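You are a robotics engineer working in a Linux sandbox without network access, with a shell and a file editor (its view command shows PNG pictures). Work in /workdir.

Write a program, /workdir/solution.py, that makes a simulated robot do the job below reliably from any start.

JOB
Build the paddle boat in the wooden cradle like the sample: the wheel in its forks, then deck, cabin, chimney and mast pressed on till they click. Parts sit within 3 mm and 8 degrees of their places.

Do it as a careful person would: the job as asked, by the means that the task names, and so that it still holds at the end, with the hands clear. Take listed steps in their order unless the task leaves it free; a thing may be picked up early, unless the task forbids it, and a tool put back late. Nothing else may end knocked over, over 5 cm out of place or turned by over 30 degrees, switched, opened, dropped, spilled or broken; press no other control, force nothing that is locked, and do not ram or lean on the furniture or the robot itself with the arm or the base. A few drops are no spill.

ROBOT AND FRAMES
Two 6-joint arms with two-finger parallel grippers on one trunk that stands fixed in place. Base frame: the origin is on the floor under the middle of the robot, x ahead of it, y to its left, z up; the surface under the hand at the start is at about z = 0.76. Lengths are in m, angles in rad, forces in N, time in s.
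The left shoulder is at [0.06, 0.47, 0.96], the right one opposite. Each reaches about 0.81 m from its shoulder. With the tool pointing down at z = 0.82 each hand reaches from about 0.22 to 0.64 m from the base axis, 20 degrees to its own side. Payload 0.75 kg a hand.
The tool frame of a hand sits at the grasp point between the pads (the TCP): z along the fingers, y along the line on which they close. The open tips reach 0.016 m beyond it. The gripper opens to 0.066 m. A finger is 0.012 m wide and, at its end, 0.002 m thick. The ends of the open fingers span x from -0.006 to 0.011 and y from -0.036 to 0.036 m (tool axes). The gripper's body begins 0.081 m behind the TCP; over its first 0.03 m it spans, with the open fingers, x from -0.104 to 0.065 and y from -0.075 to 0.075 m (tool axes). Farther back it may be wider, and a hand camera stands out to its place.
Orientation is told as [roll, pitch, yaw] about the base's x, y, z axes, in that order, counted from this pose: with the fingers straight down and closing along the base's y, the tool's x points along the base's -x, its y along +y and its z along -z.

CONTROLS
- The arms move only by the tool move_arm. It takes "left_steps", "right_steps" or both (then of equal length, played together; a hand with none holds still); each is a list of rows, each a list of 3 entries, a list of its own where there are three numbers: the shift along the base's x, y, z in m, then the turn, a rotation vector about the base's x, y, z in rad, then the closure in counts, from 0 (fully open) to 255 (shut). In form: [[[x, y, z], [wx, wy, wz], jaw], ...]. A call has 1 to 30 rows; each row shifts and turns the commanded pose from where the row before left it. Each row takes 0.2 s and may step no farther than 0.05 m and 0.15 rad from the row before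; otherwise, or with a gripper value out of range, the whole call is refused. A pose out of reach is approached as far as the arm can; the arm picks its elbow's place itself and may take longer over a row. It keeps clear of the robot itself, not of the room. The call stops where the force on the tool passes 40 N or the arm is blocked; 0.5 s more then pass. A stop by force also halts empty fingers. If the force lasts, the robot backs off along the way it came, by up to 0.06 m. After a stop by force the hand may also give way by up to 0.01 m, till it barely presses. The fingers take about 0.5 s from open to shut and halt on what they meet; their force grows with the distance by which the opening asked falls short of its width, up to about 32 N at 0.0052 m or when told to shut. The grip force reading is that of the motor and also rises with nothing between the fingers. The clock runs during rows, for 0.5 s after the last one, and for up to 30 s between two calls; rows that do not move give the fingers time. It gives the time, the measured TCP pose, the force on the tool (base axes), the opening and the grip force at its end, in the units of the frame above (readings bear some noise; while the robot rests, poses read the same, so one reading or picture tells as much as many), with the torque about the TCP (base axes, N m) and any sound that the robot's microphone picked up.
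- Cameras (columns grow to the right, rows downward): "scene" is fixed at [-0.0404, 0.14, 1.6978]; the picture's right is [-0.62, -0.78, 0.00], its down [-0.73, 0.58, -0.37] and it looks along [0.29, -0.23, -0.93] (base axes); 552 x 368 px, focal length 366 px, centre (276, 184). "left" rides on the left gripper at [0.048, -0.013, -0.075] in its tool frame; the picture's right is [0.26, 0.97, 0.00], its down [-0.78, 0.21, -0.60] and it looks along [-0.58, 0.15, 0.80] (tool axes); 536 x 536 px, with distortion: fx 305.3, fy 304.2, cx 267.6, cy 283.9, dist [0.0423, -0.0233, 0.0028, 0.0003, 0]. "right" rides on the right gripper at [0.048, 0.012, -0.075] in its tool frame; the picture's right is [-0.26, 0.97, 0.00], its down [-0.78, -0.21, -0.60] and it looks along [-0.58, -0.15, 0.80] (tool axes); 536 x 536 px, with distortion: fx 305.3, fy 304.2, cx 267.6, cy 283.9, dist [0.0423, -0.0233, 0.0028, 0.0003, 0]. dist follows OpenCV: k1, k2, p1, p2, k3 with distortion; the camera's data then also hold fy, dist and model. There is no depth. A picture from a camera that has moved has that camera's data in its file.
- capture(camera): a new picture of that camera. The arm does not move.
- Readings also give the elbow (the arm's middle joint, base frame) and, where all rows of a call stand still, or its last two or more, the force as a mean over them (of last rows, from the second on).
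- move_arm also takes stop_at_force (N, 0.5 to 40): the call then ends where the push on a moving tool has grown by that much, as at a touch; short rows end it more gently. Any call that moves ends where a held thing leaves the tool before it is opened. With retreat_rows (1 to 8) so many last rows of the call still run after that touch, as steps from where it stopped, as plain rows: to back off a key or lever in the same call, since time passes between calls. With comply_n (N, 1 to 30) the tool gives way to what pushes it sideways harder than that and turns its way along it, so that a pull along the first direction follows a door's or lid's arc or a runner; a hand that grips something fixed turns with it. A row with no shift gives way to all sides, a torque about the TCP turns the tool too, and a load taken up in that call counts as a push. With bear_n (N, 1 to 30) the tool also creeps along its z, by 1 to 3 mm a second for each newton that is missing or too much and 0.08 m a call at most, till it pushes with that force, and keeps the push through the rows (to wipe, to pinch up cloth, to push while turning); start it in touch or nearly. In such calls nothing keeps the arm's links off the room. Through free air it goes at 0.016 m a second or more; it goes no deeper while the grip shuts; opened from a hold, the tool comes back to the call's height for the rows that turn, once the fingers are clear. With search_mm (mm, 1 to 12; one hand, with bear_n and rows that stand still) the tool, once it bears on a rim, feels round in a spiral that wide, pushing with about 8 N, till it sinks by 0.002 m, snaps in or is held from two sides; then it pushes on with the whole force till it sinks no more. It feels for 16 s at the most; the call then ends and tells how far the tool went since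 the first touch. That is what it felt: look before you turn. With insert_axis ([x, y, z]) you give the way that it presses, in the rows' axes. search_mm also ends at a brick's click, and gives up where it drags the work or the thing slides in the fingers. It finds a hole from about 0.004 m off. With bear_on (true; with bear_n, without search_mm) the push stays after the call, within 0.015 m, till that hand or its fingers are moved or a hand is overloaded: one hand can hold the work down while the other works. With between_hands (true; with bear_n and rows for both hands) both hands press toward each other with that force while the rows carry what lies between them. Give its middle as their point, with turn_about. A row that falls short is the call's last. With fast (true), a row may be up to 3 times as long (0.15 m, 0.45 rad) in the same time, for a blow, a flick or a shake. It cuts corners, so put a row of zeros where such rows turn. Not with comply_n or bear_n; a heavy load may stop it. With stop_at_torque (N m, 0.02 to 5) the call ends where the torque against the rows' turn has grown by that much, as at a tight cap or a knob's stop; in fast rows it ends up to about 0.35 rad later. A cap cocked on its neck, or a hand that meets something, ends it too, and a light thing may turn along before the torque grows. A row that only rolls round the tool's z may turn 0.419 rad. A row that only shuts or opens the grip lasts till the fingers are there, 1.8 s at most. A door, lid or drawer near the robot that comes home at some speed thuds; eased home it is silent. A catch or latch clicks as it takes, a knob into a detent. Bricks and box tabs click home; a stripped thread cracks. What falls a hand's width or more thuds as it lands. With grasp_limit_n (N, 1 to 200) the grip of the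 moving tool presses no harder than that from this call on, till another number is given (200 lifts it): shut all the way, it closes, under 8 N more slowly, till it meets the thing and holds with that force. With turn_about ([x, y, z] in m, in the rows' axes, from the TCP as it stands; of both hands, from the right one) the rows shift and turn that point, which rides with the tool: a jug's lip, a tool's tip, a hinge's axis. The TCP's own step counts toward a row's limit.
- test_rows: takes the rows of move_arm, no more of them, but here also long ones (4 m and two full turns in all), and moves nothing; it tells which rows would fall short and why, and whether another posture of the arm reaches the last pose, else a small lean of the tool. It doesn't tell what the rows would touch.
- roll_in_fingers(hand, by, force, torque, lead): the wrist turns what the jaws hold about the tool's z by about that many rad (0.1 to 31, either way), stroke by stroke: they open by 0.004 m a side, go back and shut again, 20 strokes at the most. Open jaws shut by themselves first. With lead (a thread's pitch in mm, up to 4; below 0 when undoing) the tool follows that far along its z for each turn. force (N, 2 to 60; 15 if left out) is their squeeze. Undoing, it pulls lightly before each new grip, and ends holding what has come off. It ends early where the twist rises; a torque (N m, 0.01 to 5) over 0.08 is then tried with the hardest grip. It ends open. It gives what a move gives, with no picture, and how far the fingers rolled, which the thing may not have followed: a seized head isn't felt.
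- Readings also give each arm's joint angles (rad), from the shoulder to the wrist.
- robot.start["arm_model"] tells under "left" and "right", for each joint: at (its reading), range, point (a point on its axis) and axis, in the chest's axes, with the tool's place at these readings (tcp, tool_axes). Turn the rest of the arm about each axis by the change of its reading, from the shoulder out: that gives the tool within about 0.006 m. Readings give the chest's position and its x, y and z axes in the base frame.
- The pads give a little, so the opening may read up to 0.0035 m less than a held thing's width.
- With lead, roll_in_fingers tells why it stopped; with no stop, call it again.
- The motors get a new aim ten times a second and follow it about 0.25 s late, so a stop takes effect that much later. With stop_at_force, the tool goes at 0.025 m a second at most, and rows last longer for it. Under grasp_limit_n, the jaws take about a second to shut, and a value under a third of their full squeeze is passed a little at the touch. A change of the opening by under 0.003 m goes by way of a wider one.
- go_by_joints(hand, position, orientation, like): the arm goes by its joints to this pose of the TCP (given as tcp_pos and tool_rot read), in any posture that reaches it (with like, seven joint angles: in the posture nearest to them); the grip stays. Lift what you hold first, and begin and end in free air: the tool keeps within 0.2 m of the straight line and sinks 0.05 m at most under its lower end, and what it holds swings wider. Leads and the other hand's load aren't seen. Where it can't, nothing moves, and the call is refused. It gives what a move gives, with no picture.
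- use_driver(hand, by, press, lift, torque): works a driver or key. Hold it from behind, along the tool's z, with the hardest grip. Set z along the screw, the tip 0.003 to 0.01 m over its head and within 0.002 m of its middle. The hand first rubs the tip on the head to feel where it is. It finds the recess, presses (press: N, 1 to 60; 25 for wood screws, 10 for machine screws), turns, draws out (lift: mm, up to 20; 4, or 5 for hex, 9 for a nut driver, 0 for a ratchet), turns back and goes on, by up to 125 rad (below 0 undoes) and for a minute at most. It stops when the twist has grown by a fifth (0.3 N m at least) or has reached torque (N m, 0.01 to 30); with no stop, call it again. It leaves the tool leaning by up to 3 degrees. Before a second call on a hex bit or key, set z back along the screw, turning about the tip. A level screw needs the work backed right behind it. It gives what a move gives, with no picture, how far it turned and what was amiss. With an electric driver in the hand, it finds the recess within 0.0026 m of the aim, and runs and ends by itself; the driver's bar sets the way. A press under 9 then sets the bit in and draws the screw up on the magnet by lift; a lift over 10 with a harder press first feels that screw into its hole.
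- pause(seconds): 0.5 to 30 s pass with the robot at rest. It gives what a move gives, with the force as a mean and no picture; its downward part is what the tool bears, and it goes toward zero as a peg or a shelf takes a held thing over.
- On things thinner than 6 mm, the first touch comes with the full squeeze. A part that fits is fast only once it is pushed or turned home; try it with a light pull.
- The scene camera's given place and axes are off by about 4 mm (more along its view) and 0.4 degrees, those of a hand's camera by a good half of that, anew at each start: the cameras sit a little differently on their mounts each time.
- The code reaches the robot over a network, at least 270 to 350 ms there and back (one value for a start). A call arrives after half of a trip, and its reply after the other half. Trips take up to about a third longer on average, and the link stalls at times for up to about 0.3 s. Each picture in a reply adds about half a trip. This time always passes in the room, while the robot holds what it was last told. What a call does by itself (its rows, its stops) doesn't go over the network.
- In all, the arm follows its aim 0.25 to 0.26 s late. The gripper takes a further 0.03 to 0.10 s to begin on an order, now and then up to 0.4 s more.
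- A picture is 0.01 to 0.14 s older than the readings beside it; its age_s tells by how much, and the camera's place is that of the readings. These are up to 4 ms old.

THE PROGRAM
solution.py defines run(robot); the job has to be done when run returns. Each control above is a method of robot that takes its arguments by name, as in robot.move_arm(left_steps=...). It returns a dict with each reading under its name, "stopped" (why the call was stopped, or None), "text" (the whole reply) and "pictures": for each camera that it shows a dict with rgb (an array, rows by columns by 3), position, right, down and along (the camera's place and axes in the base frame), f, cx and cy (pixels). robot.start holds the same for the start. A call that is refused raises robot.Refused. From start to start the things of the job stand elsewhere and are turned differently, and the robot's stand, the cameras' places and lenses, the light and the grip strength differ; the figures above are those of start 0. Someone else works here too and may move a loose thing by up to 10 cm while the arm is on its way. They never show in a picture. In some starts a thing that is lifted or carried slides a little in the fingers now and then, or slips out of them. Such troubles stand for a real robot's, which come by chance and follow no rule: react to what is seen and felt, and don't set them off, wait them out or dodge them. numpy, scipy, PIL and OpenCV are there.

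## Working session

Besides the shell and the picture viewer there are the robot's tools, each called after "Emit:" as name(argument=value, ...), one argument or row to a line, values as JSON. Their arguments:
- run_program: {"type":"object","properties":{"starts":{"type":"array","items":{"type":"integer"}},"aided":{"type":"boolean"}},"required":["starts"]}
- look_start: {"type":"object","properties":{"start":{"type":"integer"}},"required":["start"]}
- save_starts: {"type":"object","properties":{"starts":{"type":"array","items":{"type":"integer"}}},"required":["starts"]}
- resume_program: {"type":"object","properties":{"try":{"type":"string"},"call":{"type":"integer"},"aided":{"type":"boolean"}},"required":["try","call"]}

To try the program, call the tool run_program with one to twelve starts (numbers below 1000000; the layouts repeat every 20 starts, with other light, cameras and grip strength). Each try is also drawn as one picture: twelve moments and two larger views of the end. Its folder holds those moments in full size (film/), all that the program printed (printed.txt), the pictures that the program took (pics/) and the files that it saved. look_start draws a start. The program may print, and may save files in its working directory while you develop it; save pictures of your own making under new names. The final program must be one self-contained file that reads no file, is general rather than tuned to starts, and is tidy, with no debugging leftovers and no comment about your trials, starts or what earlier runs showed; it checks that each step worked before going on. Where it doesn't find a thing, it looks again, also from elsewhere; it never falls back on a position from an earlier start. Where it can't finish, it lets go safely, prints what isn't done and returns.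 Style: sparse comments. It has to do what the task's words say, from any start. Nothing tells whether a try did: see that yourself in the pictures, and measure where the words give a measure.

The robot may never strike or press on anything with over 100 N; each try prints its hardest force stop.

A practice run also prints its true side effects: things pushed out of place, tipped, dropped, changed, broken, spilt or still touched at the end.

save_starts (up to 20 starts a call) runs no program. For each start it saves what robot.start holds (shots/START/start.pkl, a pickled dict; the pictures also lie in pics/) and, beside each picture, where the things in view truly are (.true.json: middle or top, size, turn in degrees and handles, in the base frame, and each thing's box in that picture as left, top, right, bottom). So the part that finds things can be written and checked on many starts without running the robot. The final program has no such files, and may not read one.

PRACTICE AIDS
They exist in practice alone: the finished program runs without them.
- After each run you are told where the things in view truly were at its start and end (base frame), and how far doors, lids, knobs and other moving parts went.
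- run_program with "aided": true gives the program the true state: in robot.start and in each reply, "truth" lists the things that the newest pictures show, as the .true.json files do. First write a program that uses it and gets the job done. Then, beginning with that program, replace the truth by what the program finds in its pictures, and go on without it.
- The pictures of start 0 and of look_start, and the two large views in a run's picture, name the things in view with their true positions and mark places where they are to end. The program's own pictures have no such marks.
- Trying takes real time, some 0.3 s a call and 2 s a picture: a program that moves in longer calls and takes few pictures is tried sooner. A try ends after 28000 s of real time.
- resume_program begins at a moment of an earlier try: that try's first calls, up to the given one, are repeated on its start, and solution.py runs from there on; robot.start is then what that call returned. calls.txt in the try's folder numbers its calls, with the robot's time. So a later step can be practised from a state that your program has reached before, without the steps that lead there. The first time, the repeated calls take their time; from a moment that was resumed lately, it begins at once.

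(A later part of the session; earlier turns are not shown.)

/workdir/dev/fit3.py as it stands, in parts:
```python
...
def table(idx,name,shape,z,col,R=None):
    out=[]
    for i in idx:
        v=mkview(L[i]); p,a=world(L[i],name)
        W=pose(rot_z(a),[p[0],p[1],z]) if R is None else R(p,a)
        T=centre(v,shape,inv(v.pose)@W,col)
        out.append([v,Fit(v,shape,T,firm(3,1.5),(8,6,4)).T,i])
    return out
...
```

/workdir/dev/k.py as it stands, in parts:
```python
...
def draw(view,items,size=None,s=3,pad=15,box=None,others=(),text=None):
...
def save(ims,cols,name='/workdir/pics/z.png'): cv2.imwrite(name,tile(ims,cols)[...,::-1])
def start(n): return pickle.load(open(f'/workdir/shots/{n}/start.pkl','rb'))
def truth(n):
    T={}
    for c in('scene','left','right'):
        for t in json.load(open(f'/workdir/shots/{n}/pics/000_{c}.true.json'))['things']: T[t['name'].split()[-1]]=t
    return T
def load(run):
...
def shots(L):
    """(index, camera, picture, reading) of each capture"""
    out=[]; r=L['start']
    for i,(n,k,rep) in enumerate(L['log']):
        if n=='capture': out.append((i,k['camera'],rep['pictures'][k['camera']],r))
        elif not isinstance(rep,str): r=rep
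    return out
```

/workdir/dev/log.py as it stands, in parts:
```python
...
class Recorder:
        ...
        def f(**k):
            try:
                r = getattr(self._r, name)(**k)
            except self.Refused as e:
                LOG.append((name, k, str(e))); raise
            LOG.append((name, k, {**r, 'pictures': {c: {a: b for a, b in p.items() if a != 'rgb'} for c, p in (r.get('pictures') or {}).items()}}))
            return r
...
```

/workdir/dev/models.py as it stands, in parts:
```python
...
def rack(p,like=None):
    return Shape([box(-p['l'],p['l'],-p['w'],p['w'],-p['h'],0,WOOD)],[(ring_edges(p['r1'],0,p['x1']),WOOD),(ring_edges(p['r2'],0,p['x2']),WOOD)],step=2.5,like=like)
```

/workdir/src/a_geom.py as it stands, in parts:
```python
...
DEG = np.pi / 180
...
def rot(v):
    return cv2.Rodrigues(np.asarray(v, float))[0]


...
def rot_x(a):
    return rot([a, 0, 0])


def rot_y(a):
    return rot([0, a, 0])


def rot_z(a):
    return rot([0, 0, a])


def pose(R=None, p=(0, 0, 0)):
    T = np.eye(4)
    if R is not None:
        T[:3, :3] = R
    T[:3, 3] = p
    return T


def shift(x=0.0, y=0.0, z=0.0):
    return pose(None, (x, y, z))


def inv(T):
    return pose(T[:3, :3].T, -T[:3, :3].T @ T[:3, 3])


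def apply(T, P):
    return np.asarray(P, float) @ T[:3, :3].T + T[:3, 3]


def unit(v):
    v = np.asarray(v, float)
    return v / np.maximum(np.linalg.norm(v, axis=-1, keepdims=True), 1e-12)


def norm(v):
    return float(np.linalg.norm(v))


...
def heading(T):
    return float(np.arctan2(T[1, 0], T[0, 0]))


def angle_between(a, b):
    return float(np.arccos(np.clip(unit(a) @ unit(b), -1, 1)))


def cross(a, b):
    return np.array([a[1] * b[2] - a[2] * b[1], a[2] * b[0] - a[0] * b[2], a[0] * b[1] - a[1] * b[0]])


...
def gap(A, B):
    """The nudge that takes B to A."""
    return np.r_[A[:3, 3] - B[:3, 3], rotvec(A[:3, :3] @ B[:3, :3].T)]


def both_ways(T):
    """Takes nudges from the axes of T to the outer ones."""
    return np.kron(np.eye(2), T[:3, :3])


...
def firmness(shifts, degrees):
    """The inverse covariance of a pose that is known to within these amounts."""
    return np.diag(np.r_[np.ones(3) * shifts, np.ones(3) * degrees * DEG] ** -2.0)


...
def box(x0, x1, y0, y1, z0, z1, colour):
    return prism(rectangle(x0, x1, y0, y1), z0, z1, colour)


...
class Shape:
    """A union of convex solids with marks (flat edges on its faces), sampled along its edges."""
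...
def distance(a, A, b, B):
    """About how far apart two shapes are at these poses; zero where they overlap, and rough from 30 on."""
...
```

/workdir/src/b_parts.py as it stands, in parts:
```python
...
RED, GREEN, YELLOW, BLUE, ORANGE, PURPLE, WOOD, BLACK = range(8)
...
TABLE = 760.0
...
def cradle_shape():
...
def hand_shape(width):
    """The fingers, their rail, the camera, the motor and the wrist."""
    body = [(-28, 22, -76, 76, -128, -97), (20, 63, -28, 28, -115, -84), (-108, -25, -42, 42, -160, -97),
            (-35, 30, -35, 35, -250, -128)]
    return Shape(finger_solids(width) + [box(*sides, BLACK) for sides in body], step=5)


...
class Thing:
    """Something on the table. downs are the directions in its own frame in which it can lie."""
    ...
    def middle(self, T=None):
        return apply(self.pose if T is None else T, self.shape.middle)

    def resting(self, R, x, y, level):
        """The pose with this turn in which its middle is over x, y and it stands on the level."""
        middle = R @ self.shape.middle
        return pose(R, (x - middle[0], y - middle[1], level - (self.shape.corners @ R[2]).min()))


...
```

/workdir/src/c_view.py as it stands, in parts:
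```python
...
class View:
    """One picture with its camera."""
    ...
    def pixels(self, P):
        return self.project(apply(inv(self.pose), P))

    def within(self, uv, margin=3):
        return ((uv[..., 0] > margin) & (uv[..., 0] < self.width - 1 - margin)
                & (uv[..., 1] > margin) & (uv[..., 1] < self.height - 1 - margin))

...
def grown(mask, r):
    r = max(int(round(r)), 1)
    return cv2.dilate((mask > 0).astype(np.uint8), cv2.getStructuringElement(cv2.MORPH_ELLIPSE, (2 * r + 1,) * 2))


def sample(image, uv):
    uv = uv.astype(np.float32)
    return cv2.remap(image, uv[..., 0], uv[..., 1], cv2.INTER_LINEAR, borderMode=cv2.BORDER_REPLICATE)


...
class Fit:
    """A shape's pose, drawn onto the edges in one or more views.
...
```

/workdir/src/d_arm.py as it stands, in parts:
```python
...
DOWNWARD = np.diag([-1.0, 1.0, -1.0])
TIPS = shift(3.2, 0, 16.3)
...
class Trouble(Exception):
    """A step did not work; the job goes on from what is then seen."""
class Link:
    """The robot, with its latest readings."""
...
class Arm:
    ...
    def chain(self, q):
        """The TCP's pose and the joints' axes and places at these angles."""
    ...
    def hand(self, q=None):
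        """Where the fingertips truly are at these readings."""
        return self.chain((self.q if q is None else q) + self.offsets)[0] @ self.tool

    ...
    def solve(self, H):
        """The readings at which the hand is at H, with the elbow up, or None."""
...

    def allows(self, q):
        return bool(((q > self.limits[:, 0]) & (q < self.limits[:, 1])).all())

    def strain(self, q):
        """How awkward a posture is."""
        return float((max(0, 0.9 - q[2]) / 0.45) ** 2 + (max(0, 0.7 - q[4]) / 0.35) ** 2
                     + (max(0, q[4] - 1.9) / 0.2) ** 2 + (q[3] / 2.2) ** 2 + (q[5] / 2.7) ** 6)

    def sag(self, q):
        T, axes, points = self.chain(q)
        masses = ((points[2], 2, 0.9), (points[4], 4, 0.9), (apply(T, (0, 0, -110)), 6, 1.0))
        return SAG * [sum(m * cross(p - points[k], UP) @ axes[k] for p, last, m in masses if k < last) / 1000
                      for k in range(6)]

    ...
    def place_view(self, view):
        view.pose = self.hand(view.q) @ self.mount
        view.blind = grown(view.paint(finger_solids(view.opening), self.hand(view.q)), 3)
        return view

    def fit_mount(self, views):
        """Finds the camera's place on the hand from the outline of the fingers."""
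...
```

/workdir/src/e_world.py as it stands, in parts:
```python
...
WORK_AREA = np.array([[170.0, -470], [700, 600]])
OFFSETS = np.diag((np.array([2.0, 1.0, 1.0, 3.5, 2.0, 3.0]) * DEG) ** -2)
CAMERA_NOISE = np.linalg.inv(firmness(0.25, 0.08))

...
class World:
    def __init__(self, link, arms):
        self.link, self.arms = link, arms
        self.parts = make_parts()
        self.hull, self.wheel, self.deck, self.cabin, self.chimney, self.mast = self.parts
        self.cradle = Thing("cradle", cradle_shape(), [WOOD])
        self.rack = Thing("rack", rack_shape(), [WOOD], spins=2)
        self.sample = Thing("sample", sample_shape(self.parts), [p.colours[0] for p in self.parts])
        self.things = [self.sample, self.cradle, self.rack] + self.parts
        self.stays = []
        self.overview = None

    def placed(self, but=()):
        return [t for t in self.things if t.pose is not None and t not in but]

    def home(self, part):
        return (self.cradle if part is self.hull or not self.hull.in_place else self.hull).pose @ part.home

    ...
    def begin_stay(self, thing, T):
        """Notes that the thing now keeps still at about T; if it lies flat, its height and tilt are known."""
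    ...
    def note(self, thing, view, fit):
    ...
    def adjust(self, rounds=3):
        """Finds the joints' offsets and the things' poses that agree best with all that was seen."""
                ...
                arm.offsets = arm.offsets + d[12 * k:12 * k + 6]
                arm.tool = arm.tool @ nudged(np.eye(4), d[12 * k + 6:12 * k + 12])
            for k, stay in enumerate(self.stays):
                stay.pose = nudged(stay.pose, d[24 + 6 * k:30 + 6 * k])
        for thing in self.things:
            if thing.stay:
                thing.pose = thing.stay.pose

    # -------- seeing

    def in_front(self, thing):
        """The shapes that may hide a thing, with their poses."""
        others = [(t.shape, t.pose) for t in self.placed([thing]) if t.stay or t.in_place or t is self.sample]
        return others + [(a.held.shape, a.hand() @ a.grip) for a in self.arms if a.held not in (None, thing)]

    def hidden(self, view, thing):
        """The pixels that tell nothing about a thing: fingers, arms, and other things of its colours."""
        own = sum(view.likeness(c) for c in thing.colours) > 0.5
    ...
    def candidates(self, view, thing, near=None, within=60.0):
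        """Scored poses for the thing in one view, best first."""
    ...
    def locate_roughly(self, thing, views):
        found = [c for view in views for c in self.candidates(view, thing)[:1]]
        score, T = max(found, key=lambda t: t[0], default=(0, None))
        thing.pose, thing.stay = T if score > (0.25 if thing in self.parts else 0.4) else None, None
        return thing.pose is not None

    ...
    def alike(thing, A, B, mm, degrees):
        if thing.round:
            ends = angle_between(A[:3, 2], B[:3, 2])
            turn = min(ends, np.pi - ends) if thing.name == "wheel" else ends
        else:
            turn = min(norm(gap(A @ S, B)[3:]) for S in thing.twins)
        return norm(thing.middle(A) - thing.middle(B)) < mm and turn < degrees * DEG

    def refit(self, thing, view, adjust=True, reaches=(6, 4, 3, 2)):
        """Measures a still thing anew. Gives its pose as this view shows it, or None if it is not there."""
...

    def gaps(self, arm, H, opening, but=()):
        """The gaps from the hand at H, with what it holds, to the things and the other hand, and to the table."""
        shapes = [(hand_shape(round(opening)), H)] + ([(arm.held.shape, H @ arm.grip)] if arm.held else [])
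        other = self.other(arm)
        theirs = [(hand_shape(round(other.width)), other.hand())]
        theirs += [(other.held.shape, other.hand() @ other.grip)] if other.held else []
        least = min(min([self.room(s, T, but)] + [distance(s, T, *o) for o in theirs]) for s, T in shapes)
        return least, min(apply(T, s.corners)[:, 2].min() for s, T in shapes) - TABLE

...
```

View /workdir/pics/z.png

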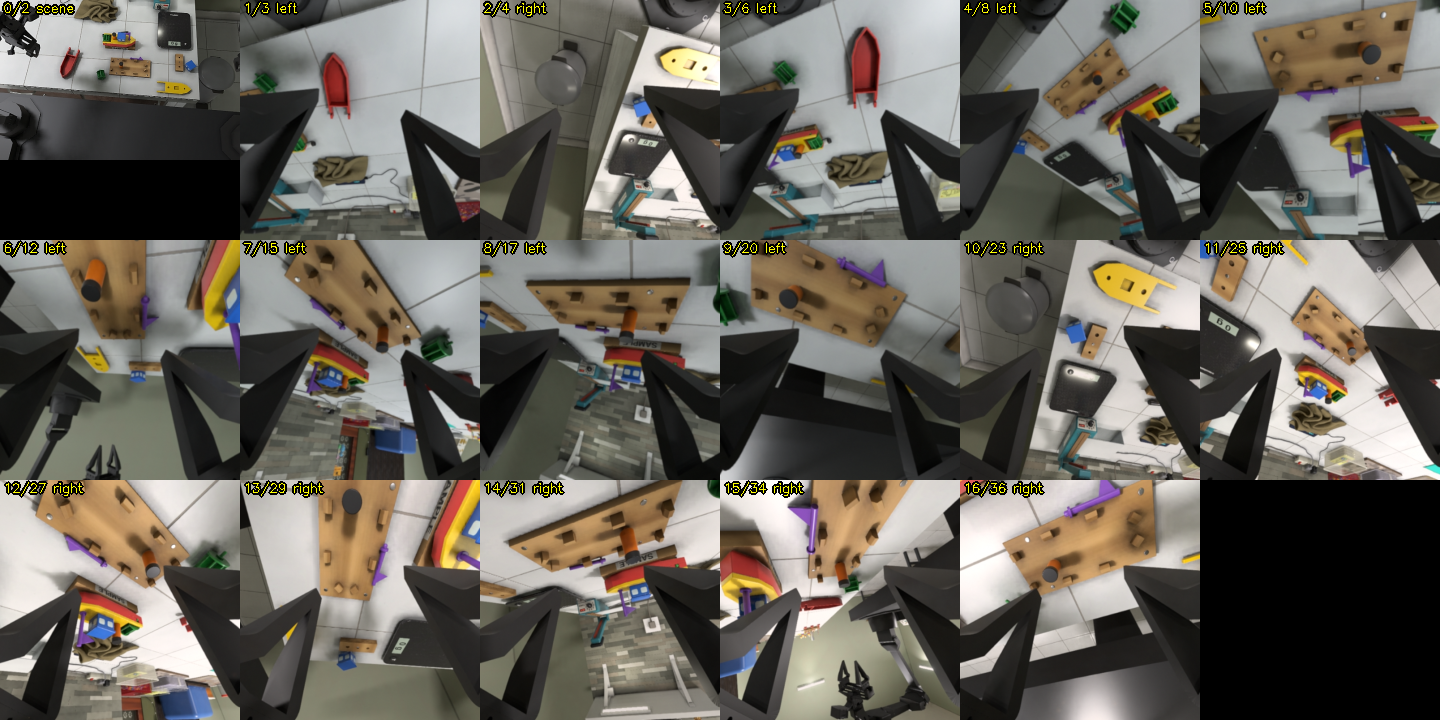

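```bash
cd /workdir; python - <<'E'
s=open('src/e_world.py').read()
s=s.replace("""    # -------- seeing
""","""    def calibrate(self, arm, views):
        \"\"\"Finds the cradle in each view, however far the arm is from its readings, and then the arm's offsets.\"\"\"
        cradle, pairs = self.cradle, []
        for view in views:
            starts = [cradle.pose] + [T for _, T in self.candidates(view, cradle, cradle.middle(), 80)[:1]]
            starts = [T @ S for T in starts for S in cradle.twins]
            fits = [Fit([view], cradle.shape, T, firmness(20, 4), (30, 22, 15, 10, 7, 5, 3, 2)) for T in starts]
            ends = [[f for f in fits if (f.pose[:3, 0] @ cradle.pose[:3, 0] > 0) == same] for same in (True, False)]
            pairs.append([max(end, key=lambda f: f.share + f.inner) for end in ends])
        pairs = [(view, pair) for view, pair in zip(views, pairs) if max(f.share for f in pair) > 0.5]
        if len(pairs) < 3:
            return False
        k = 0
        if cradle.stay is None:
            k = int(sum(b.share + b.inner - a.share - a.inner for _, (a, b) in pairs) > 0)
            self.begin_stay(cradle, cradle.pose @ cradle.twins[k])
        before = list(cradle.stay.sights)
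        for view, pair in pairs:
            self.note(cradle, view, pair[k])
        self.adjust(6)
        cradle.stay.sights = before
        good = [self.refit(cradle, arm.place_view(view), adjust=False) is not None for view in views]
        self.adjust()
        return sum(good) >= 3

    # -------- seeing
""")
s=s.replace('self.cradle = Thing("cradle", cradle_shape(), [WOOD])','self.cradle = Thing("cradle", cradle_shape(), [WOOD], spins=2)')
open('src/e_world.py','w').write(s)
E
cat >> dev/k.py <<'E'
class Still:
    def __init__(s,L): s.start=L['start']
def residuals(W,thing=None):
    for st in W.stays:
        if thing is not None and st is not thing.stay: continue
        for arm,q,seen,w in st.sights:
            C=arm.hand(q)@arm.mount; r=gap(C@seen,st.pose); A=both_ways(C)
            print('  ',arm.side[0],np.round(r[:3],2),np.round(r[3:]/DEG,2),'chi2 %.1f'%(r@A@w@A.T@r))
np.set_printoptions(precision=2)
E
cat > dev/t5.py <<'E'
from k import *
ims=[]
for run in sys.argv[1:]:
    L=load(run); S=shots(L); link=Link(Still(L)); arms=[Arm(link,s) for s in('left','right')]; W=World(link,arms); A=dict(left=arms[0],right=arms[1])
    first={a.side:a.view(L['start']['pictures'][a.side]) for a in arms}
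    V=[]
    for i,c,p,r in S:
        link.reading=r; V.append(View(p) if c=='scene' else A[c].view(p))
    for t in W.things[:3]: W.locate_roughly(t,V[:1])
    for a in arms:
        t=time.time()
        own=[v for v in V[1:] if v.arm is a]; m0=a.mount
        a.fit_mount([first[a.side]]+own[:3]); print(a.side,'mount',gap(a.mount,m0)[:3],gap(a.mount,m0)[3:]/DEG)
        for v in own: a.place_view(v)
        print(W.calibrate(a,own[3:]),a.offsets/DEG,gap(inv(TIPS)@a.tool,np.eye(4))[:3],W.cradle.pose[:3,3],heading(W.cradle.pose)/DEG,'%.1fs'%(time.time()-t))
    residuals(W)
    for v in V[1:]: v.arm.place_view(v)
    if run==sys.argv[1]: ims+=[draw(v,[(W.cradle.shape,W.cradle.pose)],size=300) for v in V[5:10]+V[12:]]
save(ims,5)
E
cd dev; python t5.py 008_start3 008_start0 008_start9
```

```text
left mount [ 2.09 -2.94 -1.91] [-0.17  0.13  0.22]
True [-0.65 -0.36  0.32  2.22 -2.76 -0.25] [ 0.06  0.14 -0.1 ] [383.54  11.71 769.98] -90.71322902923882 1.9s
right mount [ 1.57  0.31 -2.54] [-0.03 -0.02  0.19]
True [-0.04  0.09  0.19 -1.4  -1.01  2.18] [ 0.16  0.16 -0.2 ] [380.84  10.56 769.47] -90.63496284596104 1.8s
   l [-0.15  0.1  -0.22] [ 0.2  -0.28 -0.05] chi2 3.1
   l [-0.05  0.49  0.45] [ 0.1  -0.2  -0.15] chi2 3.0
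   l [ 0.6  -0.15 -0.2 ] [-0.04 -0.33 -0.11] chi2 4.5
   l [ 0.14  0.22 -0.01] [-0.09 -0.03  0.16] chi2 3.5
   l [-0.12 -0.32  0.22] [-0.18 -0.29  0.04] chi2 2.4
   r [-0.78  0.08 -0.18] [0.12 0.14 0.11] chi2 4.8
   r [-0.26 -0.33 -0.53] [-0.25  0.16 -0.08] chi2 2.7
   r [0.37 0.26 0.56] [0.16 0.26 0.13] chi2 11.4
   r [ 0.43 -0.48  0.09] [-0.06 -0.01  0.01] chi2 2.0
   r [ 0.07  0.28 -0.32] [0.25 0.24 0.03] chi2 3.3
left mount [-0.04  1.07 -2.05] [-0.11 -0.18 -0.11]
True [-0.68  0.02  0.07  1.9   0.7  -3.51] [-0.01  0.27 -0.16] [321.97 -37.65 769.84] -90.12164316564976 1.8s
right mount [-1.43  0.39  2.99] [-0.06 -0.18 -0.12]
True [-0.71  0.07 -0.12  0.99  1.66  0.29] [-0.12 -0.02 -0.83] [322.41 -37.29 769.89] -90.2537080970388 1.8s
   l [-0.12 -0.18  0.19] [-0.09 -0.06 -0.  ] chi2 0.6
   l [ 0.08  0.04 -0.34] [ 0.   -0.11  0.  ] chi2 0.9
   l [ 0.12 -0.02  0.14] [0.02 0.07 0.04] chi2 0.6
   l [-0.24  0.45 -0.03] [0.15 0.2  0.19] chi2 3.9
   l [-0.1  -0.2  -0.21] [ 0.02 -0.14 -0.05] chi2 1.5
   r [ 0.08 -0.7  -0.14] [-0.23 -0.1  -0.05] chi2 3.8
   r [-0.51  0.17 -0.21] [ 0.05 -0.08 -0.08] chi2 3.0
   r [-0.07  0.6   0.52] [0.17 0.24 0.11] chi2 5.3
   r [ 0.16  0.07 -0.36] [0.   0.04 0.04] chi2 1.3
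   r [ 0.26 -0.14  0.26] [ 0.03 -0.1  -0.07] chi2 1.2
left mount [-0.03 -0.55  0.05] [-0.11  0.05 -0.16]
True [-0.38 -0.14 -0.25  1.27  1.01  1.26] [ 0.14 -0.01  0.11] [323.02 -36.78 770.02] -90.00594373083233 1.8s
right mount [2.19 0.24 1.01] [0.03 0.06 0.01]
True [-1.47 -0.69 -0.1   4.7  -0.88 -2.9 ] [ 0.45 -0.37 -0.02] [330.57 -33.44 770.73] -89.61759545022744 1.8s
   l [-0.12  0.27  0.08] [ 0.16  0.16 -0.08] chi2 1.7
   l [0.21 0.25 0.08] [0.09 0.   0.02] chi2 0.9
   l [-0.81 -0.01 -0.2 ] [0.31 0.28 0.15] chi2 10.5
   l [ 0.27 -0.19 -0.14] [ 0.21 -0.04  0.13] chi2 4.3
   l [ 0.04 -0.28  0.74] [-0.13 -0.08 -0.01] chi2 3.2
   r [0.13 0.13 0.  ] [ 0.03 -0.27 -0.09] chi2 1.5
   r [0.08 0.04 0.27] [-0.06 -0.12 -0.03] chi2 0.9
   r [-0.22  0.27 -0.29] [-0.06  0.07  0.07] chi2 2.8
   r [ 0.68 -0.01  0.12] [ 0.03 -0.13 -0.03] chi2 3.2
   r [-0.29 -0.75 -0.03] [-0.25 -0.21 -0.04] chi2 6.6
```

View /workdir/pics/z.png

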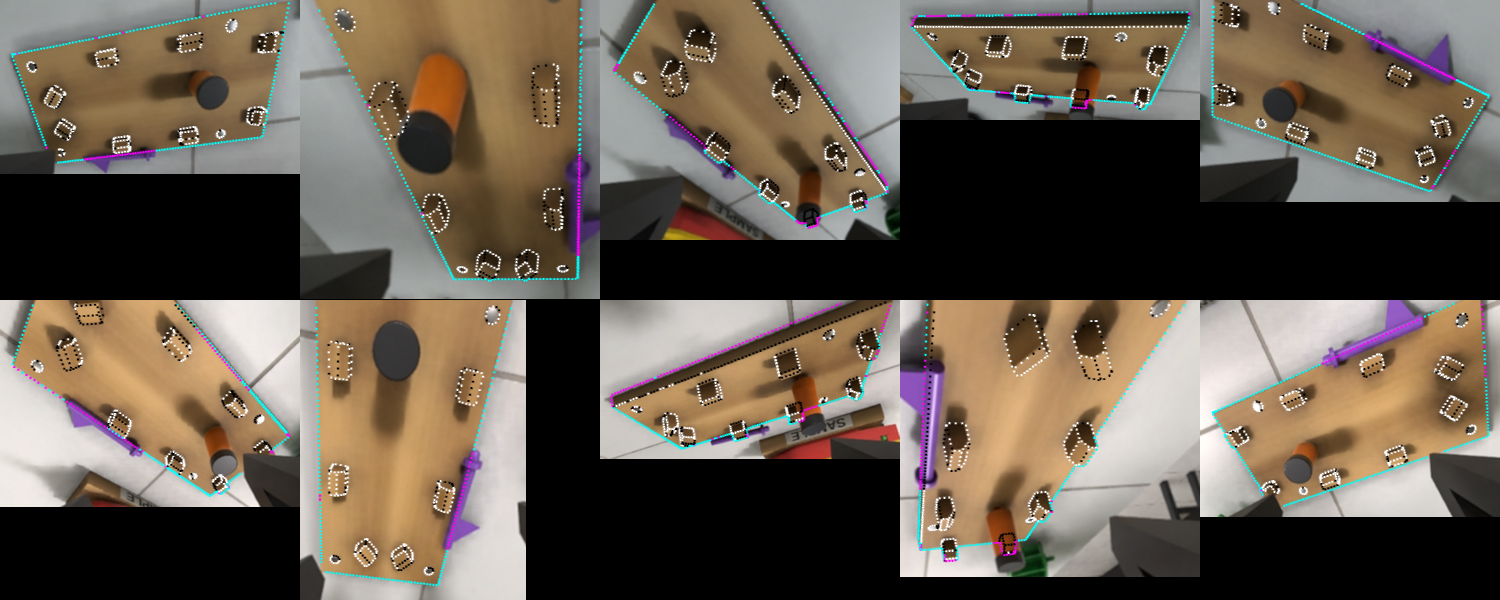

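```bash
cd /workdir; cat > src/f_plan.py <<'E'


# ---------------------------------------------------------------- which hand holds a part how

BACK = 55.0
MOST_TILT = 43 * DEG
HANDOVER_COST, RELAY_COST = 4.0, 4.5


class Way:
    """An arm's grip on a part that is at T, to take it from there or to leave it there."""

    def __init__(self, arm, grip, T, twin, cost, final=False):
        self.arm, self.grip, self.pose, self.twin = arm, grip, T, twin
        self.cost, self.final = cost, final
        self.hand = T @ twin @ grip.pose
        self.opening = None


class Plan:
    """A pick and an end; between them a meeting of the hands, if the end is the other arm's."""

    def __init__(self, cost, pick, end, meeting=None):
        self.cost, self.pick, self.end, self.meeting = cost, pick, end, meeting


class Planner:
    def __init__(self, world, part):
        self.world, self.part = world, part
        self.meetings = {}
        self.fittings = self.ways(world.home(part), [g for g in part.grips if g.fits], True)

    @staticmethod
    def effort(arm, H):
        """The strain of having the hand at H and backing away from there; None if it is out of reach."""
        angles = [arm.solve(T) for T in (H, H @ shift(z=-BACK), shift(z=40) @ H)]
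        if any(q is None or not arm.allows(q, 0.06) for q in angles):
            return None
        return (arm.strain(angles[0]) + arm.strain(angles[1])) / 2

    def ways(self, T, grips, final=False, arms=None):
        out = []
        for twin, grip in itertools.product(self.part.twins, grips):
            H = T @ twin @ grip.pose
            tilt = np.arccos(np.clip(-H[2, 2], -1, 1))
            if tilt > MOST_TILT or abs(H[2, 1]) > 0.3:
                continue
            for arm in arms or self.world.arms:
                effort = self.effort(arm, H)
                if effort is not None:
                    cost = grip.cost + effort + (tilt / DEG / (22 if final else 30)) ** 2 + (H[2, 1] / 0.12) ** 2
                    out.append(Way(arm, grip, T, twin, cost, final))
        return sorted(out, key=lambda way: way.cost)

    def has_room(self, way):
        """Chooses the opening for a way and adds the cost of a tight spot."""
        if way.opening is None:
            way.opening, best = 0, 99.0
            grip = way.grip
            narrow = min(round(grip.width + 11), 66)
            for opening, cost in ((narrow, 0),) if way.final else ((round(grip.opening), 0), (narrow, 0.5)):
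                hand = hand_shape(opening)
                but = [self.part] + [t for t in self.world.parts if way.final and self.world.on_cradle(t)]
                if apply(way.hand, hand.corners)[:, 2].min() < TABLE or self.world.room(hand, way.hand, but) <= 0:
                    continue
                room = min(self.world.room(hand, shift(z=4) @ way.hand @ shift(z=-d), but) for d in (0, 12, 30, BACK))
                cost += 3 * max(0, 1 - room / 6) ** 2
                if room > 0.8 and cost < best:
                    way.opening, best = opening, cost
            way.cost += best
        return way.opening > 0

    def meeting(self, giver, taker):
        """Where and how two hands can both hold the part: the cost, its pose and the twin for the taker."""
        key = (giver.arm, giver.grip, taker.grip)
        if key not in self.meetings:
            twins = self.part.twins[::max(len(self.part.twins) // 8, 1)]
            found = (self.meeting_place(giver, taker, twin) for twin in twins)
            self.meetings[key] = min((m for m in found if m), key=lambda m: m[0], default=None)
        return self.meetings[key]

    def meeting_place(self, giver, taker, twin):
        A, B = giver.grip.pose, twin @ taker.grip.pose
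        first, second = hand_shape(round(giver.grip.width + 14)), hand_shape(round(taker.grip.opening))
        apart = min(distance(first, A, second, B @ shift(z=-d)) for d in (0, 15, 35))
        if angle_between(A[:3, 2], B[:3, 2]) < 75 * DEG or apart < 5:
            return None
        across = unit(A[:3, 2] - B[:3, 2]) * -giver.arm.sign
        up = -unit(A[:3, 2] + B[:3, 2] + 0.01 * A[:3, 0])
        up = unit(up - across * (up @ across))
        level, middle, found = np.array([cross(across, up), across, up]), (A[:3, 3] + B[:3, 3]) / 2, []
        for yaw, roll, pitch in itertools.product((0, -30, 30), (0, -20, 20), range(-150, 181, 30)):
            R = rot_z(yaw * DEG) @ rot_x(roll * DEG) @ rot_y(pitch * DEG) @ level
            if max(R[2] @ A[:3, 2], R[2] @ B[:3, 2]) > 0.1:
                continue
            for x, height in itertools.product((0, 70), (95, 130, 170)):
                T = pose(R, (self.world.cradle.pose[0, 3] + x, 0, TABLE + height) - R @ middle)
                efforts = [self.effort(giver.arm, T @ A), self.effort(taker.arm, T @ B)]
                if None not in efforts:
                    found.append((sum(efforts) + height / 100 + 2 * max(0, 1 - apart / 12), T))
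        for cost, T in sorted(found, key=lambda t: t[0]):
            shapes = [(first, T @ A), (second, T @ B), (second, T @ B @ shift(z=-BACK)), (self.part.shape, T)]
            if all(self.world.room(s, S, [self.part]) > 25 and apply(S, s.corners)[:, 2].min() > TABLE + 55
                   for s, S in shapes):
                return cost, T, twin
        return None

    def best(self, picks, ends, limit=40.0, handover=True):
        """The cheapest plan from one of the picks to one of the ends."""
        best = None
        for pick in picks:
            for end in ends:
                if end.arm is pick.arm and end.grip is pick.grip and pick.cost + end.cost < limit:
                    if self.has_room(pick) and self.has_room(end) and pick.cost + end.cost < limit:
                        best = Plan(pick.cost + end.cost, pick, end)
                        limit = best.cost
        if handover and picks and ends and picks[0].cost + ends[0].cost + HANDOVER_COST < limit:
            givers, takers = self.shortlist(picks), self.shortlist(ends)
            pairs = [(a.cost + b.cost + HANDOVER_COST, a, b) for a in givers for b in takers if a.arm is not b.arm]
            for cost, pick, end in sorted(pairs, key=lambda t: t[0])[:60]:
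                meeting = self.meeting(pick, end) if cost + 2 < limit else None
                if meeting and cost + meeting[0] < limit:
                    best = Plan(cost + meeting[0], pick, end, meeting[1:])
                    limit = best.cost
        return best

    def shortlist(self, ways):
        """For each arm, the best few ways with different grips that have room."""
        out = {}
        for way in ways:
            key = (way.arm, way.grip)
            if key not in out and sum(arm is way.arm for arm, _ in out) < 8 and self.has_room(way):
                out[key] = way
        return list(out.values())

    def spots(self, avoid):
        """Poses in which the part can be laid on the bare table, the handiest first."""
        world, part, out = self.world, self.part, []
        rests = part.rests[:2 if part is world.mast else 1]
        for x, y, spare in world.bare_spots(part):
            turns = (0,) if part.round and part is not world.wheel else range(0, 360, 30)
            for R, degrees in itertools.product(rests, turns):
                T = part.resting(rot_z(degrees * DEG) @ R, x, y, TABLE)
                if avoid is None or not world.alike(part, T, avoid, 30, 25):
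                    reach = max(norm(np.array([x, y]) - arm.shoulder[:2]) for arm in world.arms)
                    out.append((reach / 60 + 3 * max(0, 1 - spare / 40), T))
        out = [t for t in sorted(out, key=lambda t: t[0]) if world.is_bare(part, t[1])]
        return [T for _, T in out[:60]]

    def relay(self, picks, limit, avoid):
        """The cheapest plan that lays the part down where it can then be taken and fitted."""
        best, found = None, []
        grips = list({way.grip for way in self.shortlist(picks)})
        for T in self.spots(avoid):
            onward = self.best(self.ways(T, self.part.grips), self.fittings, limit - RELAY_COST)
            if onward:
                found.append((onward.cost + RELAY_COST, T))
                plan = self.best(picks, self.ways(T, grips), limit - found[-1][0], handover=False)
                if plan:
                    best, limit = plan, plan.cost + found[-1][0]
        for cost, T in sorted(found, key=lambda t: t[0])[:0 if best else 4]:
            plan = self.best(picks, self.ways(T, self.part.grips), limit - cost)
            if plan:
                best, limit = plan, plan.cost + cost
        return best

    def plan(self, aside=False):
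        """How to fit the part, or to bring it nearer to that; with aside, how to lay it out of the way."""
        picks = self.ways(self.part.pose, self.part.grips)
        plan = None if aside else self.best(picks, self.fittings)
        if plan is None or plan.cost > RELAY_COST + 2 + 6 * (plan.meeting is not None):
            plan = self.relay(picks, plan.cost if plan else 40.0, self.part.pose) or plan
        if plan is None:
            raise Trouble(f"neither hand can get at the {self.part.name}")
        return plan
E
python - <<'E'
s=open('/workdir/src/d_arm.py').read()
s=s.replace("""    def allows(self, q):
        return bool(((q > self.limits[:, 0]) & (q < self.limits[:, 1])).all())""","""    def allows(self, q, margin=0.0):
        return bool(((q > self.limits[:, 0] + margin) & (q < self.limits[:, 1] - margin)).all())""")
open('/workdir/src/d_arm.py','w').write(s)
s=open('/workdir/src/e_world.py').read()
s=s.replace("""    def gaps(self, arm, H""","""    def on_cradle(self, part):
        \"\"\"Whether a loose part lies where the boat is to be built.\"\"\"
        if part.pose is None or part.in_place:
            return False
        return distance(part.shape, part.pose, BERTH, self.cradle.pose) < 1

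    def note_table(self, views):
        \"\"\"Maps the bare table: what is pale in the views and lies among the things that stand on it.\"\"\"
        size = ((WORK_AREA[1] - WORK_AREA[0]) / CELL).astype(int)
        cells = np.stack(np.meshgrid(*map(np.arange, size), indexing="ij"), -1)
        ground = np.dstack([WORK_AREA[0] + CELL * cells, np.full(size, TABLE)])
        pale, seen = np.zeros(size), np.zeros(size)
        for view in views:
            uv = view.pixels(ground)
            free = view.within(uv) & (sample(view.blind, uv) == 0)
            hsv = sample(view.hsv, uv)
            pale += free & (hsv[..., 1] < 0.22) & (hsv[..., 2] > 0.4)
            seen += free
        feet = np.concatenate([apply(t.pose, t.shape.corners) for t in self.placed()])
        self.feet = np.r_[self.feet, feet[:, 1::-1]]
        among, known = np.zeros(size, np.uint8), np.zeros(size, np.uint8)
        cv2.fillConvexPoly(among, cv2.convexHull(((self.feet - WORK_AREA[0, ::-1]) / CELL).astype(np.int32)), 1)
        for thing in self.placed():
            corners = (apply(thing.pose, thing.shape.corners)[:, :2] - WORK_AREA[0]) / CELL
            cv2.fillConvexPoly(known, cv2.convexHull(corners[:, ::-1].astype(np.int32)), 1)
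        bare = cv2.medianBlur(((pale > 0.4 * seen) | (grown(known, 12 / CELL) > 0)).astype(np.uint8), 5)
        self.table = cv2.distanceTransform(bare & grown(among, 10 / CELL), cv2.DIST_L2, 3) * CELL

    def is_bare(self, part, T):
        cells = ((apply(T, part.shape.corners)[:, :2] - WORK_AREA[0]) / CELL).astype(int)
        cells = np.clip(cells, 0, np.subtract(self.table.shape, 1))
        return self.table[cells[:, 0], cells[:, 1]].min() > 8 and self.room(part.shape, T, [part]) > 12

    def bare_spots(self, part):
        \"\"\"Places for the part's middle on the bare table, each with the room there is round it.\"\"\"
        out, least = [], min(part.shape.high - part.shape.low) / 2 + 14
        others = self.placed([part])
        for x, y in itertools.product(*(np.arange(*WORK_AREA[:, k], 25.0) for k in (0, 1))):
            spare = self.table[tuple((((x, y) - WORK_AREA[0]) / CELL).astype(int))]
            for t in others if spare > least else ():
                local = apply(inv(t.pose), (x, y, TABLE + 8))
                spare = min(spare, norm(local - np.clip(local, t.shape.low, t.shape.high)))
            if spare > least:
                out.append((x, y, spare - least))
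        return out

    def gaps(self, arm, H""")
s=s.replace("""CAMERA_NOISE =""","""CELL = 4.0
BERTH = Shape([box(-92, 92, -40, 40, 0, 60, WOOD)], step=8)
CAMERA_NOISE =""")
s=s.replace("        self.overview = None\n","        self.feet, self.table = np.zeros((0, 2)), None\n")
open('/workdir/src/e_world.py','w').write(s)
E
cat > dev/t6.py <<'E'
from k import *
class R:
    def __init__(s,n): s.start=start(n)
def true_world(n):
    r=R(n); link=Link(r); arms=[Arm(link,s) for s in('left','right')]; W=World(link,arms); T=truth(n); v=View(r.start['pictures']['scene'])
    b=np.array(T['boat']['centre'])*1000; Rz=rot_z(-np.pi/2)
    W.sample.pose=W.sample.resting(Rz,b[0],b[1],TABLE); W.cradle.pose=pose(Rz,(b[0]-130,b[1]-63.5,770)); W.rack.pose=pose(Rz,(b[0]-80,b[1]-302,773.6))
    W.locate_roughly(W.rack,[v]) or setattr(W.rack,'pose',pose(Rz,(b[0]-80,b[1]-302,773.6)))
    for p in W.parts:
        if p.name not in T: W.locate_roughly(p,[v]); continue
        t=T[p.name]; c=np.array(t['centre'])*1000
        R0=p.rests[1 if p is W.chimney and t['tilt']>45 else 0]
        if p in(W.mast,W.wheel):
            cs=W.candidates(v,p,c,50)
            Rr=cs[0][1][:3,:3] if cs and p is W.wheel else rot_z(heading(cs[0][1]@inv(pose(R0))) if cs else 0)@R0
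        else: Rr=rot_z(t['yaw']*DEG)@R0
        p.pose=p.resting(Rr,c[0],c[1],t['foot_top_z'][0]*1000 if p is not W.mast else (770 if c[2]>771 else 760))
    W.note_table([v]); W.table[:]=np.maximum(W.table,0)
    return W
def say(w): return f"{w.arm.side[0]}{np.degrees(np.arccos(-w.hand[2,2])):.0f}"
if __name__=='__main__':
  for n in eval(sys.argv[1]):
    W=true_world(n); out=[]; t0=time.time()
    def do(p,aside=False):
        for k in range(3):
            try: pl=Planner(W,p).plan(aside)
            except Trouble as e: out.append(p.name[:2]+' FAIL'); break
            out.append(f"{p.name[:2]} {say(pl.pick)}{'~' if pl.meeting else '>'}{say(pl.end)}{'' if pl.end.final else '_'}({pl.cost:.1f})")
            p.pose=pl.end.pose
            if aside: return
            if pl.end.final: break
        p.pose=W.home(p); p.in_place=True
    for p in W.parts[1:]:
        if p.pose is not None and W.on_cradle(p): do(p,True)
    for p in W.parts:
        if p.pose is not None: do(p)
    print(n,np.round(W.cradle.pose[:2,3]),' '.join(out),f'{time.time()-t0:.0f}s',flush=True)
E
cd dev; (timeout 550 python t6.py "range(0,10)" > /tmp/a.txt 2>&1 & timeout 550 python t6.py "range(10,20)" > /tmp/b.txt 2>&1; wait); cat /tmp/a.txt /tmp/b.txt
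```

```text
0 [322. -38.] ma r6>r6_(4.4) hu l0>l0(0.9) wh FAIL de r0>r0(0.1) ca r0>r0(0.0) ch r0>r0(0.0) ma r6~l10(7.1) 9s
1 [422.  62.] ma FAIL hu l0>l0(0.0) wh FAIL de r20>r20(2.2) ca r20>r20(1.4) ch r40>r40_(3.8) ch l0>l0(0.0) ma l10>l10(0.3) 19s
2 [422.  62.] hu l0>l0(0.0) wh FAIL de r20>r20(2.4) ca r20>r20(1.5) ch l20>l20(2.7) ma r9~l10(8.8) 4s
3 [372.  12.] ch l0>l0_(0.0) hu l0>l0(0.7) wh l0>l5(0.6) de r0>r0(0.2) ca r0>r0(0.1) ch l0>l0(0.0) ma r6~l10(6.8) 8s
4 [372. 112.] ma l6>l6_(1.7) hu l0>l0(0.0) wh l5>l0(0.3) de r0>r0_(0.3) de l10>l10(1.5) ca l20>l20(1.9) ch l30>l30(3.0) ma l6~r20(6.9) 7s
5 [322. -38.] ma r6>r6_(2.8) hu l0>l0(0.0) wh FAIL de r0>r0(0.2) ca r0>r0(0.0) ch l0>l0(0.0) ma r6~l10(7.1) 8s
6 [372. -38.] ma r6>r6_(3.3) hu l10>l10(0.4) wh FAIL de r0>r0(0.1) ca r10>r10(0.7) ch r0>r0(0.0) ma l6~r0(6.5) 9s
7 [372. 112.] hu l0>l0(0.0) wh FAIL de l20>l20(1.5) ca l0>l0(0.3) ch l10>l10(0.3) ma r6~l0(6.3) 2s
8 [322.  12.] hu l0>l0(0.8) wh l5>l0(0.1) de r0>r0(0.1) ca r0>r0(0.0) ch r0>r0(0.2) ma r6~l10(6.7) 1s
9 [322. -38.] ma r6>r6_(2.4) hu l0>l0(0.9) wh FAIL de r0>r0(0.1) ca r0>r0(0.0) ch FAIL ma r6~l10(7.1) 17s
10 [372.  62.] hu l0>l0(0.2) wh FAIL de r10>r10(1.4) ca l0>l0(0.0) ch l0>l0(0.0) ma l9~r10(7.9) 2s
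11 [372. 112.] ma l9>l9_(5.8) hu l0>l0(0.5) wh FAIL de l20>l20(1.5) ca r40>r40_(4.9) ca l0>l0(0.0) ch l0>l0(0.0) ma r6~l0(6.3) 14s
12 [372.  12.] hu l0>l0(0.0) wh FAIL de r0>r0(0.2) ca r0>r0(0.1) ch r10>r10(0.3) ma l6~r0(6.5) 3s
13 [372.  12.] hu l0>l0(0.0) wh FAIL de r0>r0(0.2) ca r10>r10(0.4) ch l0>l0(0.0) ma r6~l10(6.8) 2s
14 [422. 162.] ca l10>l10_(0.2) hu l0>l0(0.0) wh l5>l0(0.1) de l10>l10(0.5) ca l10>l10(0.3) ch l0>l0(0.2) ma r24~l20(9.0) 3s
15 [322.  12.] ma FAIL hu l0>l0(0.1) wh FAIL de r0>r0(0.1) ca r0>r0(0.0) ch l0>l0(0.0) ma r0>r0(0.0) 8s
16 [372. 112.] hu l0>l0(0.0) wh l0>l5(0.4) de l10>l10(0.5) ca l20>l20(1.7) ch l0>l0(0.0) ma r6~l0(6.3) 1s
17 [422.  62.] ch l0>l0_(0.0) ma FAIL hu l0>l0(0.0) wh FAIL de r20>r20(2.0) ca r20>r20(1.4) ch l0>l0(0.0) ma l10>l10(0.3) 11s
18 [322.  62.] ma l6>l6_(1.7) hu l0>l0(0.7) wh FAIL de r0>r0(1.1) ca r10>r10(0.3) ch r10>r10(0.7) ma l6~r0(6.4) 8s
19 [422. 112.] ma l6>l6_(2.4) hu l0>l0(0.2) wh l5>l0(0.2) de l20>l20(2.5) ca l30>l30(3.4) ch l20>l20(2.5) ma r6~l0(6.2) 3s
```

```bash
cd /workdir/dev; cat > m1.py <<'E'
from k import *
from scipy.optimize import least_squares
def data(run):
    L=load(run); link=Link(Still(L)); out={}
    for side in('left','right'):
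        link.reading=L['start']; a=Arm(link,side); a.tool=np.eye(4); a.limits=a.limits+[-1,1]
        T0=a.chain(a.q)[0]; R=DOWNWARD.copy(); p=T0[:3,3].copy(); rec=[]; qprev=a.q
        for n,k,r in L['log']:
            if n!='move_arm' or side+'_steps' not in k: continue
            path=[]
            for s,w,j in k[side+'_steps']: p=p+1000*np.array(s); R=rot(w)@R; path.append(pose(R,p))
            link.reading=r
            if r['stopped']: break
            rec.append((path,a.q,np.r_[r[side+'_force'],r[side+'_ft_torque']],qprev)); qprev=a.q
        out[side]=(a,rec)
    return out
if __name__=='__main__':
  X=[];
  for run in sys.argv[1:]:
    for side,(a,rec) in data(run).items():
        for path,q,F,qp in rec:
            qc=a.solve(path[-1]); qb=a.solve(path[max(len(path)-4,0)])
            T,ax,pt=a.chain(q); J=np.c_[np.cross(ax,T[:3,3]-pt)/1000,ax].T
            print(run[-2:],side[0],'lead',np.round(1000*(qc-q)).astype(int),'dir',np.round(1000*(qc-qb)).astype(int),'tau',J.T@F,'sag',np.round(1000*a.sag(q)).astype(int))
E
python m1.py 008_start0 008_start3 | cut -c1-170 | head -44
```

```text
t0 l lead [  2 -20  42  -6 -45   5] dir [ -66  -95  123    1  -26 -112] tau [ 0.41 -0.4  -3.68  0.3  -1.72 -0.01] sag [ 0 -7 -2  0  0  0]
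t0 l lead [ 10  12  17 -12 -39  13] dir [174 114 -92  -9 -21 128] tau [-0.52  0.75  3.58 -0.28  2.19 -0.02] sag [ 0 -9 -2  0  0  0]
t0 l lead [ 12   2  21 -12 -29   9] dir [  89  125 -172   -1   44   -2] tau [-0.31  1.93  4.96 -0.16  3.    0.02] sag [  0 -16  -2   0   0   0]
t0 l lead [  6   9   5  -8 -32   4] dir [  32  159 -148    0  -11   -3] tau [-0.24  3.29  6.23 -0.03  5.   -0.05] sag [  0 -20  -2   0   0   0]
t0 l lead [ -2 -24  60   0 -55 -27] dir [ -24   13  -13   44   13 -156] tau [ 1.74  1.63  3.37 -0.26  3.33 -0.  ] sag [  0 -20  -2   8   4   0]
t0 l lead [  1 -46  26   3 -22  21] dir [ 42 -13  14 -75  -6 286] tau [ 1.09  0.68 -1.74  0.28 -2.87 -0.01] sag [  0 -20  -2  -7   4   0]
t0 l lead [  1  13  -3   2 -16  14] dir [  0 105 -14  -1 -61  -4] tau [-1.62  0.51  2.59  0.01  3.12  0.  ] sag [  0 -20  -2  -8   4   0]
t0 l lead [  5 -10   4 -33  -3  42] dir [   3  -71  158  -90 -131    1] tau [ 1.25  1.16 -2.84 -0.41 -1.41  0.08] sag [  0 -14  -1  -6   4   0]
t0 l lead [  3  23   8  56 -29 -58] dir [  0  86  -3   2 -84  -2] tau [ 0.53 -1.21  0.19 -0.06  0.8  -0.05] sag [  0 -14  -1   6   6   0]
t0 l lead [  2 -17  40 -12 -38  11] dir [-30 -47   9 -87  56 113] tau [ 0.32 -0.34 -3.53  0.28 -2.3  -0.01] sag [ 0 -7 -2  0  0  0]
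t0 r lead [  9 -12  13  -8 -20   8] dir [ -96  -80  165    0  -85 -217] tau [ 0.28 -0.34 -3.34  0.17 -1.6   0.02] sag [ 0 -6 -2  0  0  0]
t0 r lead [  3  14  -6  -7 -10   1] dir [ 170  118 -114   -7    2  122] tau [-0.26  0.99  3.92 -0.11  1.94 -0.01] sag [  0 -10  -2   0   0   0]
t0 r lead [  4   6 -16  -7  -2   0] dir [  88  125 -173    0   46   -3] tau [ 0.08  1.4   4.62  0.05  3.05 -0.  ] sag [  0 -16  -2   0   0   0]
t0 r lead [  3   7 -20  -5  -7  -3] dir [ 24 127 -44   0 -88  -2] tau [ 0.07  1.89  5.05  0.09  3.74 -0.  ] sag [  0 -18  -2   0   0   0]
t0 r lead [ -1  -5  -1   0 -18  -9] dir [ -25   13  -11   43   14 -162] tau [ 0.9   0.59  1.98 -0.24  1.73  0.02] sag [  0 -19  -2   8   5   0]
t0 r lead [ -3 -39   2   4 -10   8] dir [ 45 -12  12 -75  -8 298] tau [ 1.82 -0.65 -4.66 -0.12 -4.13 -0.02] sag [  0 -19  -2  -7   5   0]
t0 r lead [ -3  -3   4   5 -16   2] dir [  0  98  -3   0 -65  -2] tau [-0.55 -0.92  0.56 -0.15  1.24  0.  ] sag [  0 -19  -2  -7   5   0]
t0 r lead [ -4 -20  -2  -8 -10   6] dir [   4  -63  137  -88 -118   -7] tau [ 1.05  0.75 -2.98 -0.49 -1.26  0.09] sag [  0 -12  -1  -6   6   0]
t0 r lead [  2  11 -13  16 -10 -17] dir [ -49    0   -1  186    1 -279] tau [ 1.28  0.03  2.71 -0.63  1.05 -0.03] sag [  0 -12  -1   6   7   0]
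t3 l lead [  2 -17  22  -5 -30   5] dir [-106 -116  154    2  -37 -228] tau [ 0.   -0.06 -3.1   0.07 -1.68  0.  ] sag [ 0 -7 -2  0  0  0]
t3 l lead [  9  13  -5  -6 -19  10] dir [ 166  120 -108   -7   -9  120] tau [-0.29  0.82  3.81 -0.1   2.3  -0.01] sag [  0 -10  -2   0   0   0]
t3 l lead [  5   0   4  -4 -16   2] dir [  90  127 -179    0   49   -2] tau [-0.18  1.54  4.57 -0.1   3.12  0.06] sag [  0 -16  -2   0   0   0]
t3 l lead [ -4  12 -17  -4   0   0] dir [ -11  159 -149   -3  -10  192] tau [ 0.21 -2.42 -2.52  0.18 -1.27 -0.01] sag [  0 -20  -2   0   0   0]
t3 l lead [  0 -40  13   7 -23  -7] dir [ -21  -18   44   47  -32 -163] tau [-1.35  0.08 -3.88  0.33 -3.01 -0.  ] sag [  0 -18  -2   7   0   0]
t3 l lead [ 1 -2 -3 -2 -7 12] dir [ 34  22 -44 -67  32 214] tau [-2.82  2.37  4.37  0.1   4.12 -0.  ] sag [  0 -20  -2  -8   4   0]
t3 l lead [ 1 -2 -3 -2 -7 12] dir [0 0 0 0 0 0] tau [-2.61  1.85  4.11  0.07  4.11 -0.03] sag [  0 -20  -2  -8   4   0]
t3 l lead [  1 -18   0 -19 -12  24] dir [   2  -73  163  -87 -135    1] tau [ 0.65  1.19 -2.36 -0.39 -1.12  0.06] sag [  0 -14  -1  -6   5   0]
t3 l lead [ -1 -10  19  -2 -32   1] dir [ -21   36  -91   94   71 -300] tau [0.54 2.15 5.04 0.25 4.01 0.01] sag [  0 -20  -2  -1   0   0]
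t3 l lead [ -1 -17  31  -1 -36  -1] dir [ -10   16  -41   43   32 -138] tau [0.29 2.59 4.93 0.02 3.92 0.02] sag [  0 -20  -2   0   1   0]
t3 l lead [  0 -16  26  -5 -28   7] dir [-35 -60  69   1  -8  96] tau [ 0.26 -0.18 -2.89  0.15 -1.79 -0.02] sag [ 0 -7 -2  0  0  0]
t3 r lead [  7 -12  30  -8 -40  10] dir [ -94  -73  110    1  -36 -155] tau [-0.05 -0.25 -3.18 -0.05 -1.51  0.04] sag [ 0 -6 -2  0  0  0]
t3 r lead [ 13   7   8 -11 -31  15] dir [ 171  126 -106  -11  -16  124] tau [-0.08  0.96  3.95  0.02  2.36 -0.  ] sag [  0 -10  -2   0   0   0]
t3 r lead [  8  -4  15  -8 -27   8] dir [  90  123 -173   -1   46   -2] tau [-0.44  2.12  5.14 -0.12  3.08 -0.01] sag [  0 -16  -2   0   0   0]
t3 r lead [  4   5  15 -10 -32  12] dir [  -2   55   54    0 -211   -1] tau [ 0.36 -2.98 -2.64  0.15 -0.73  0.04] sag [  0 -17  -2   0  -7   0]
t3 r lead [ -3   2  -5   7 -11   4] dir [ -1  25 -48   1  41 133] tau [ 0.9   0.36  1.09  0.31  1.2  -0.01] sag [  0 -20  -2   0   0   0]
t3 r lead [  3 -26   0 -11 -10  10] dir [ 40 -23  75 -85 -46 -24] tau [ 1.93  0.87 -3.32 -0.5  -2.92  0.07] sag [  0 -18  -2 -10   5   0]
t3 r lead [  3   6  11  13 -34 -17] dir [-16  97  -2  33 -65 -71] tau [ 0.65 -1.42  0.39  0.23  1.29  0.02] sag [  0 -18  -2  10   5   0]
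t3 r lead [  5   2  11  13 -32 -17] dir [0 0 0 0 0 0] tau [ 1.16 -0.77  1.27 -0.02  1.73  0.01] sag [  0 -18  -2  10   5   0]
t3 r lead [  3 -16  29  -3 -40  -6] dir [ 41  15 -59 -87  36 -23] tau [-0.67  3.36  5.83 -0.16  4.78  0.04] sag [  0 -20  -2   0   0   0]
```

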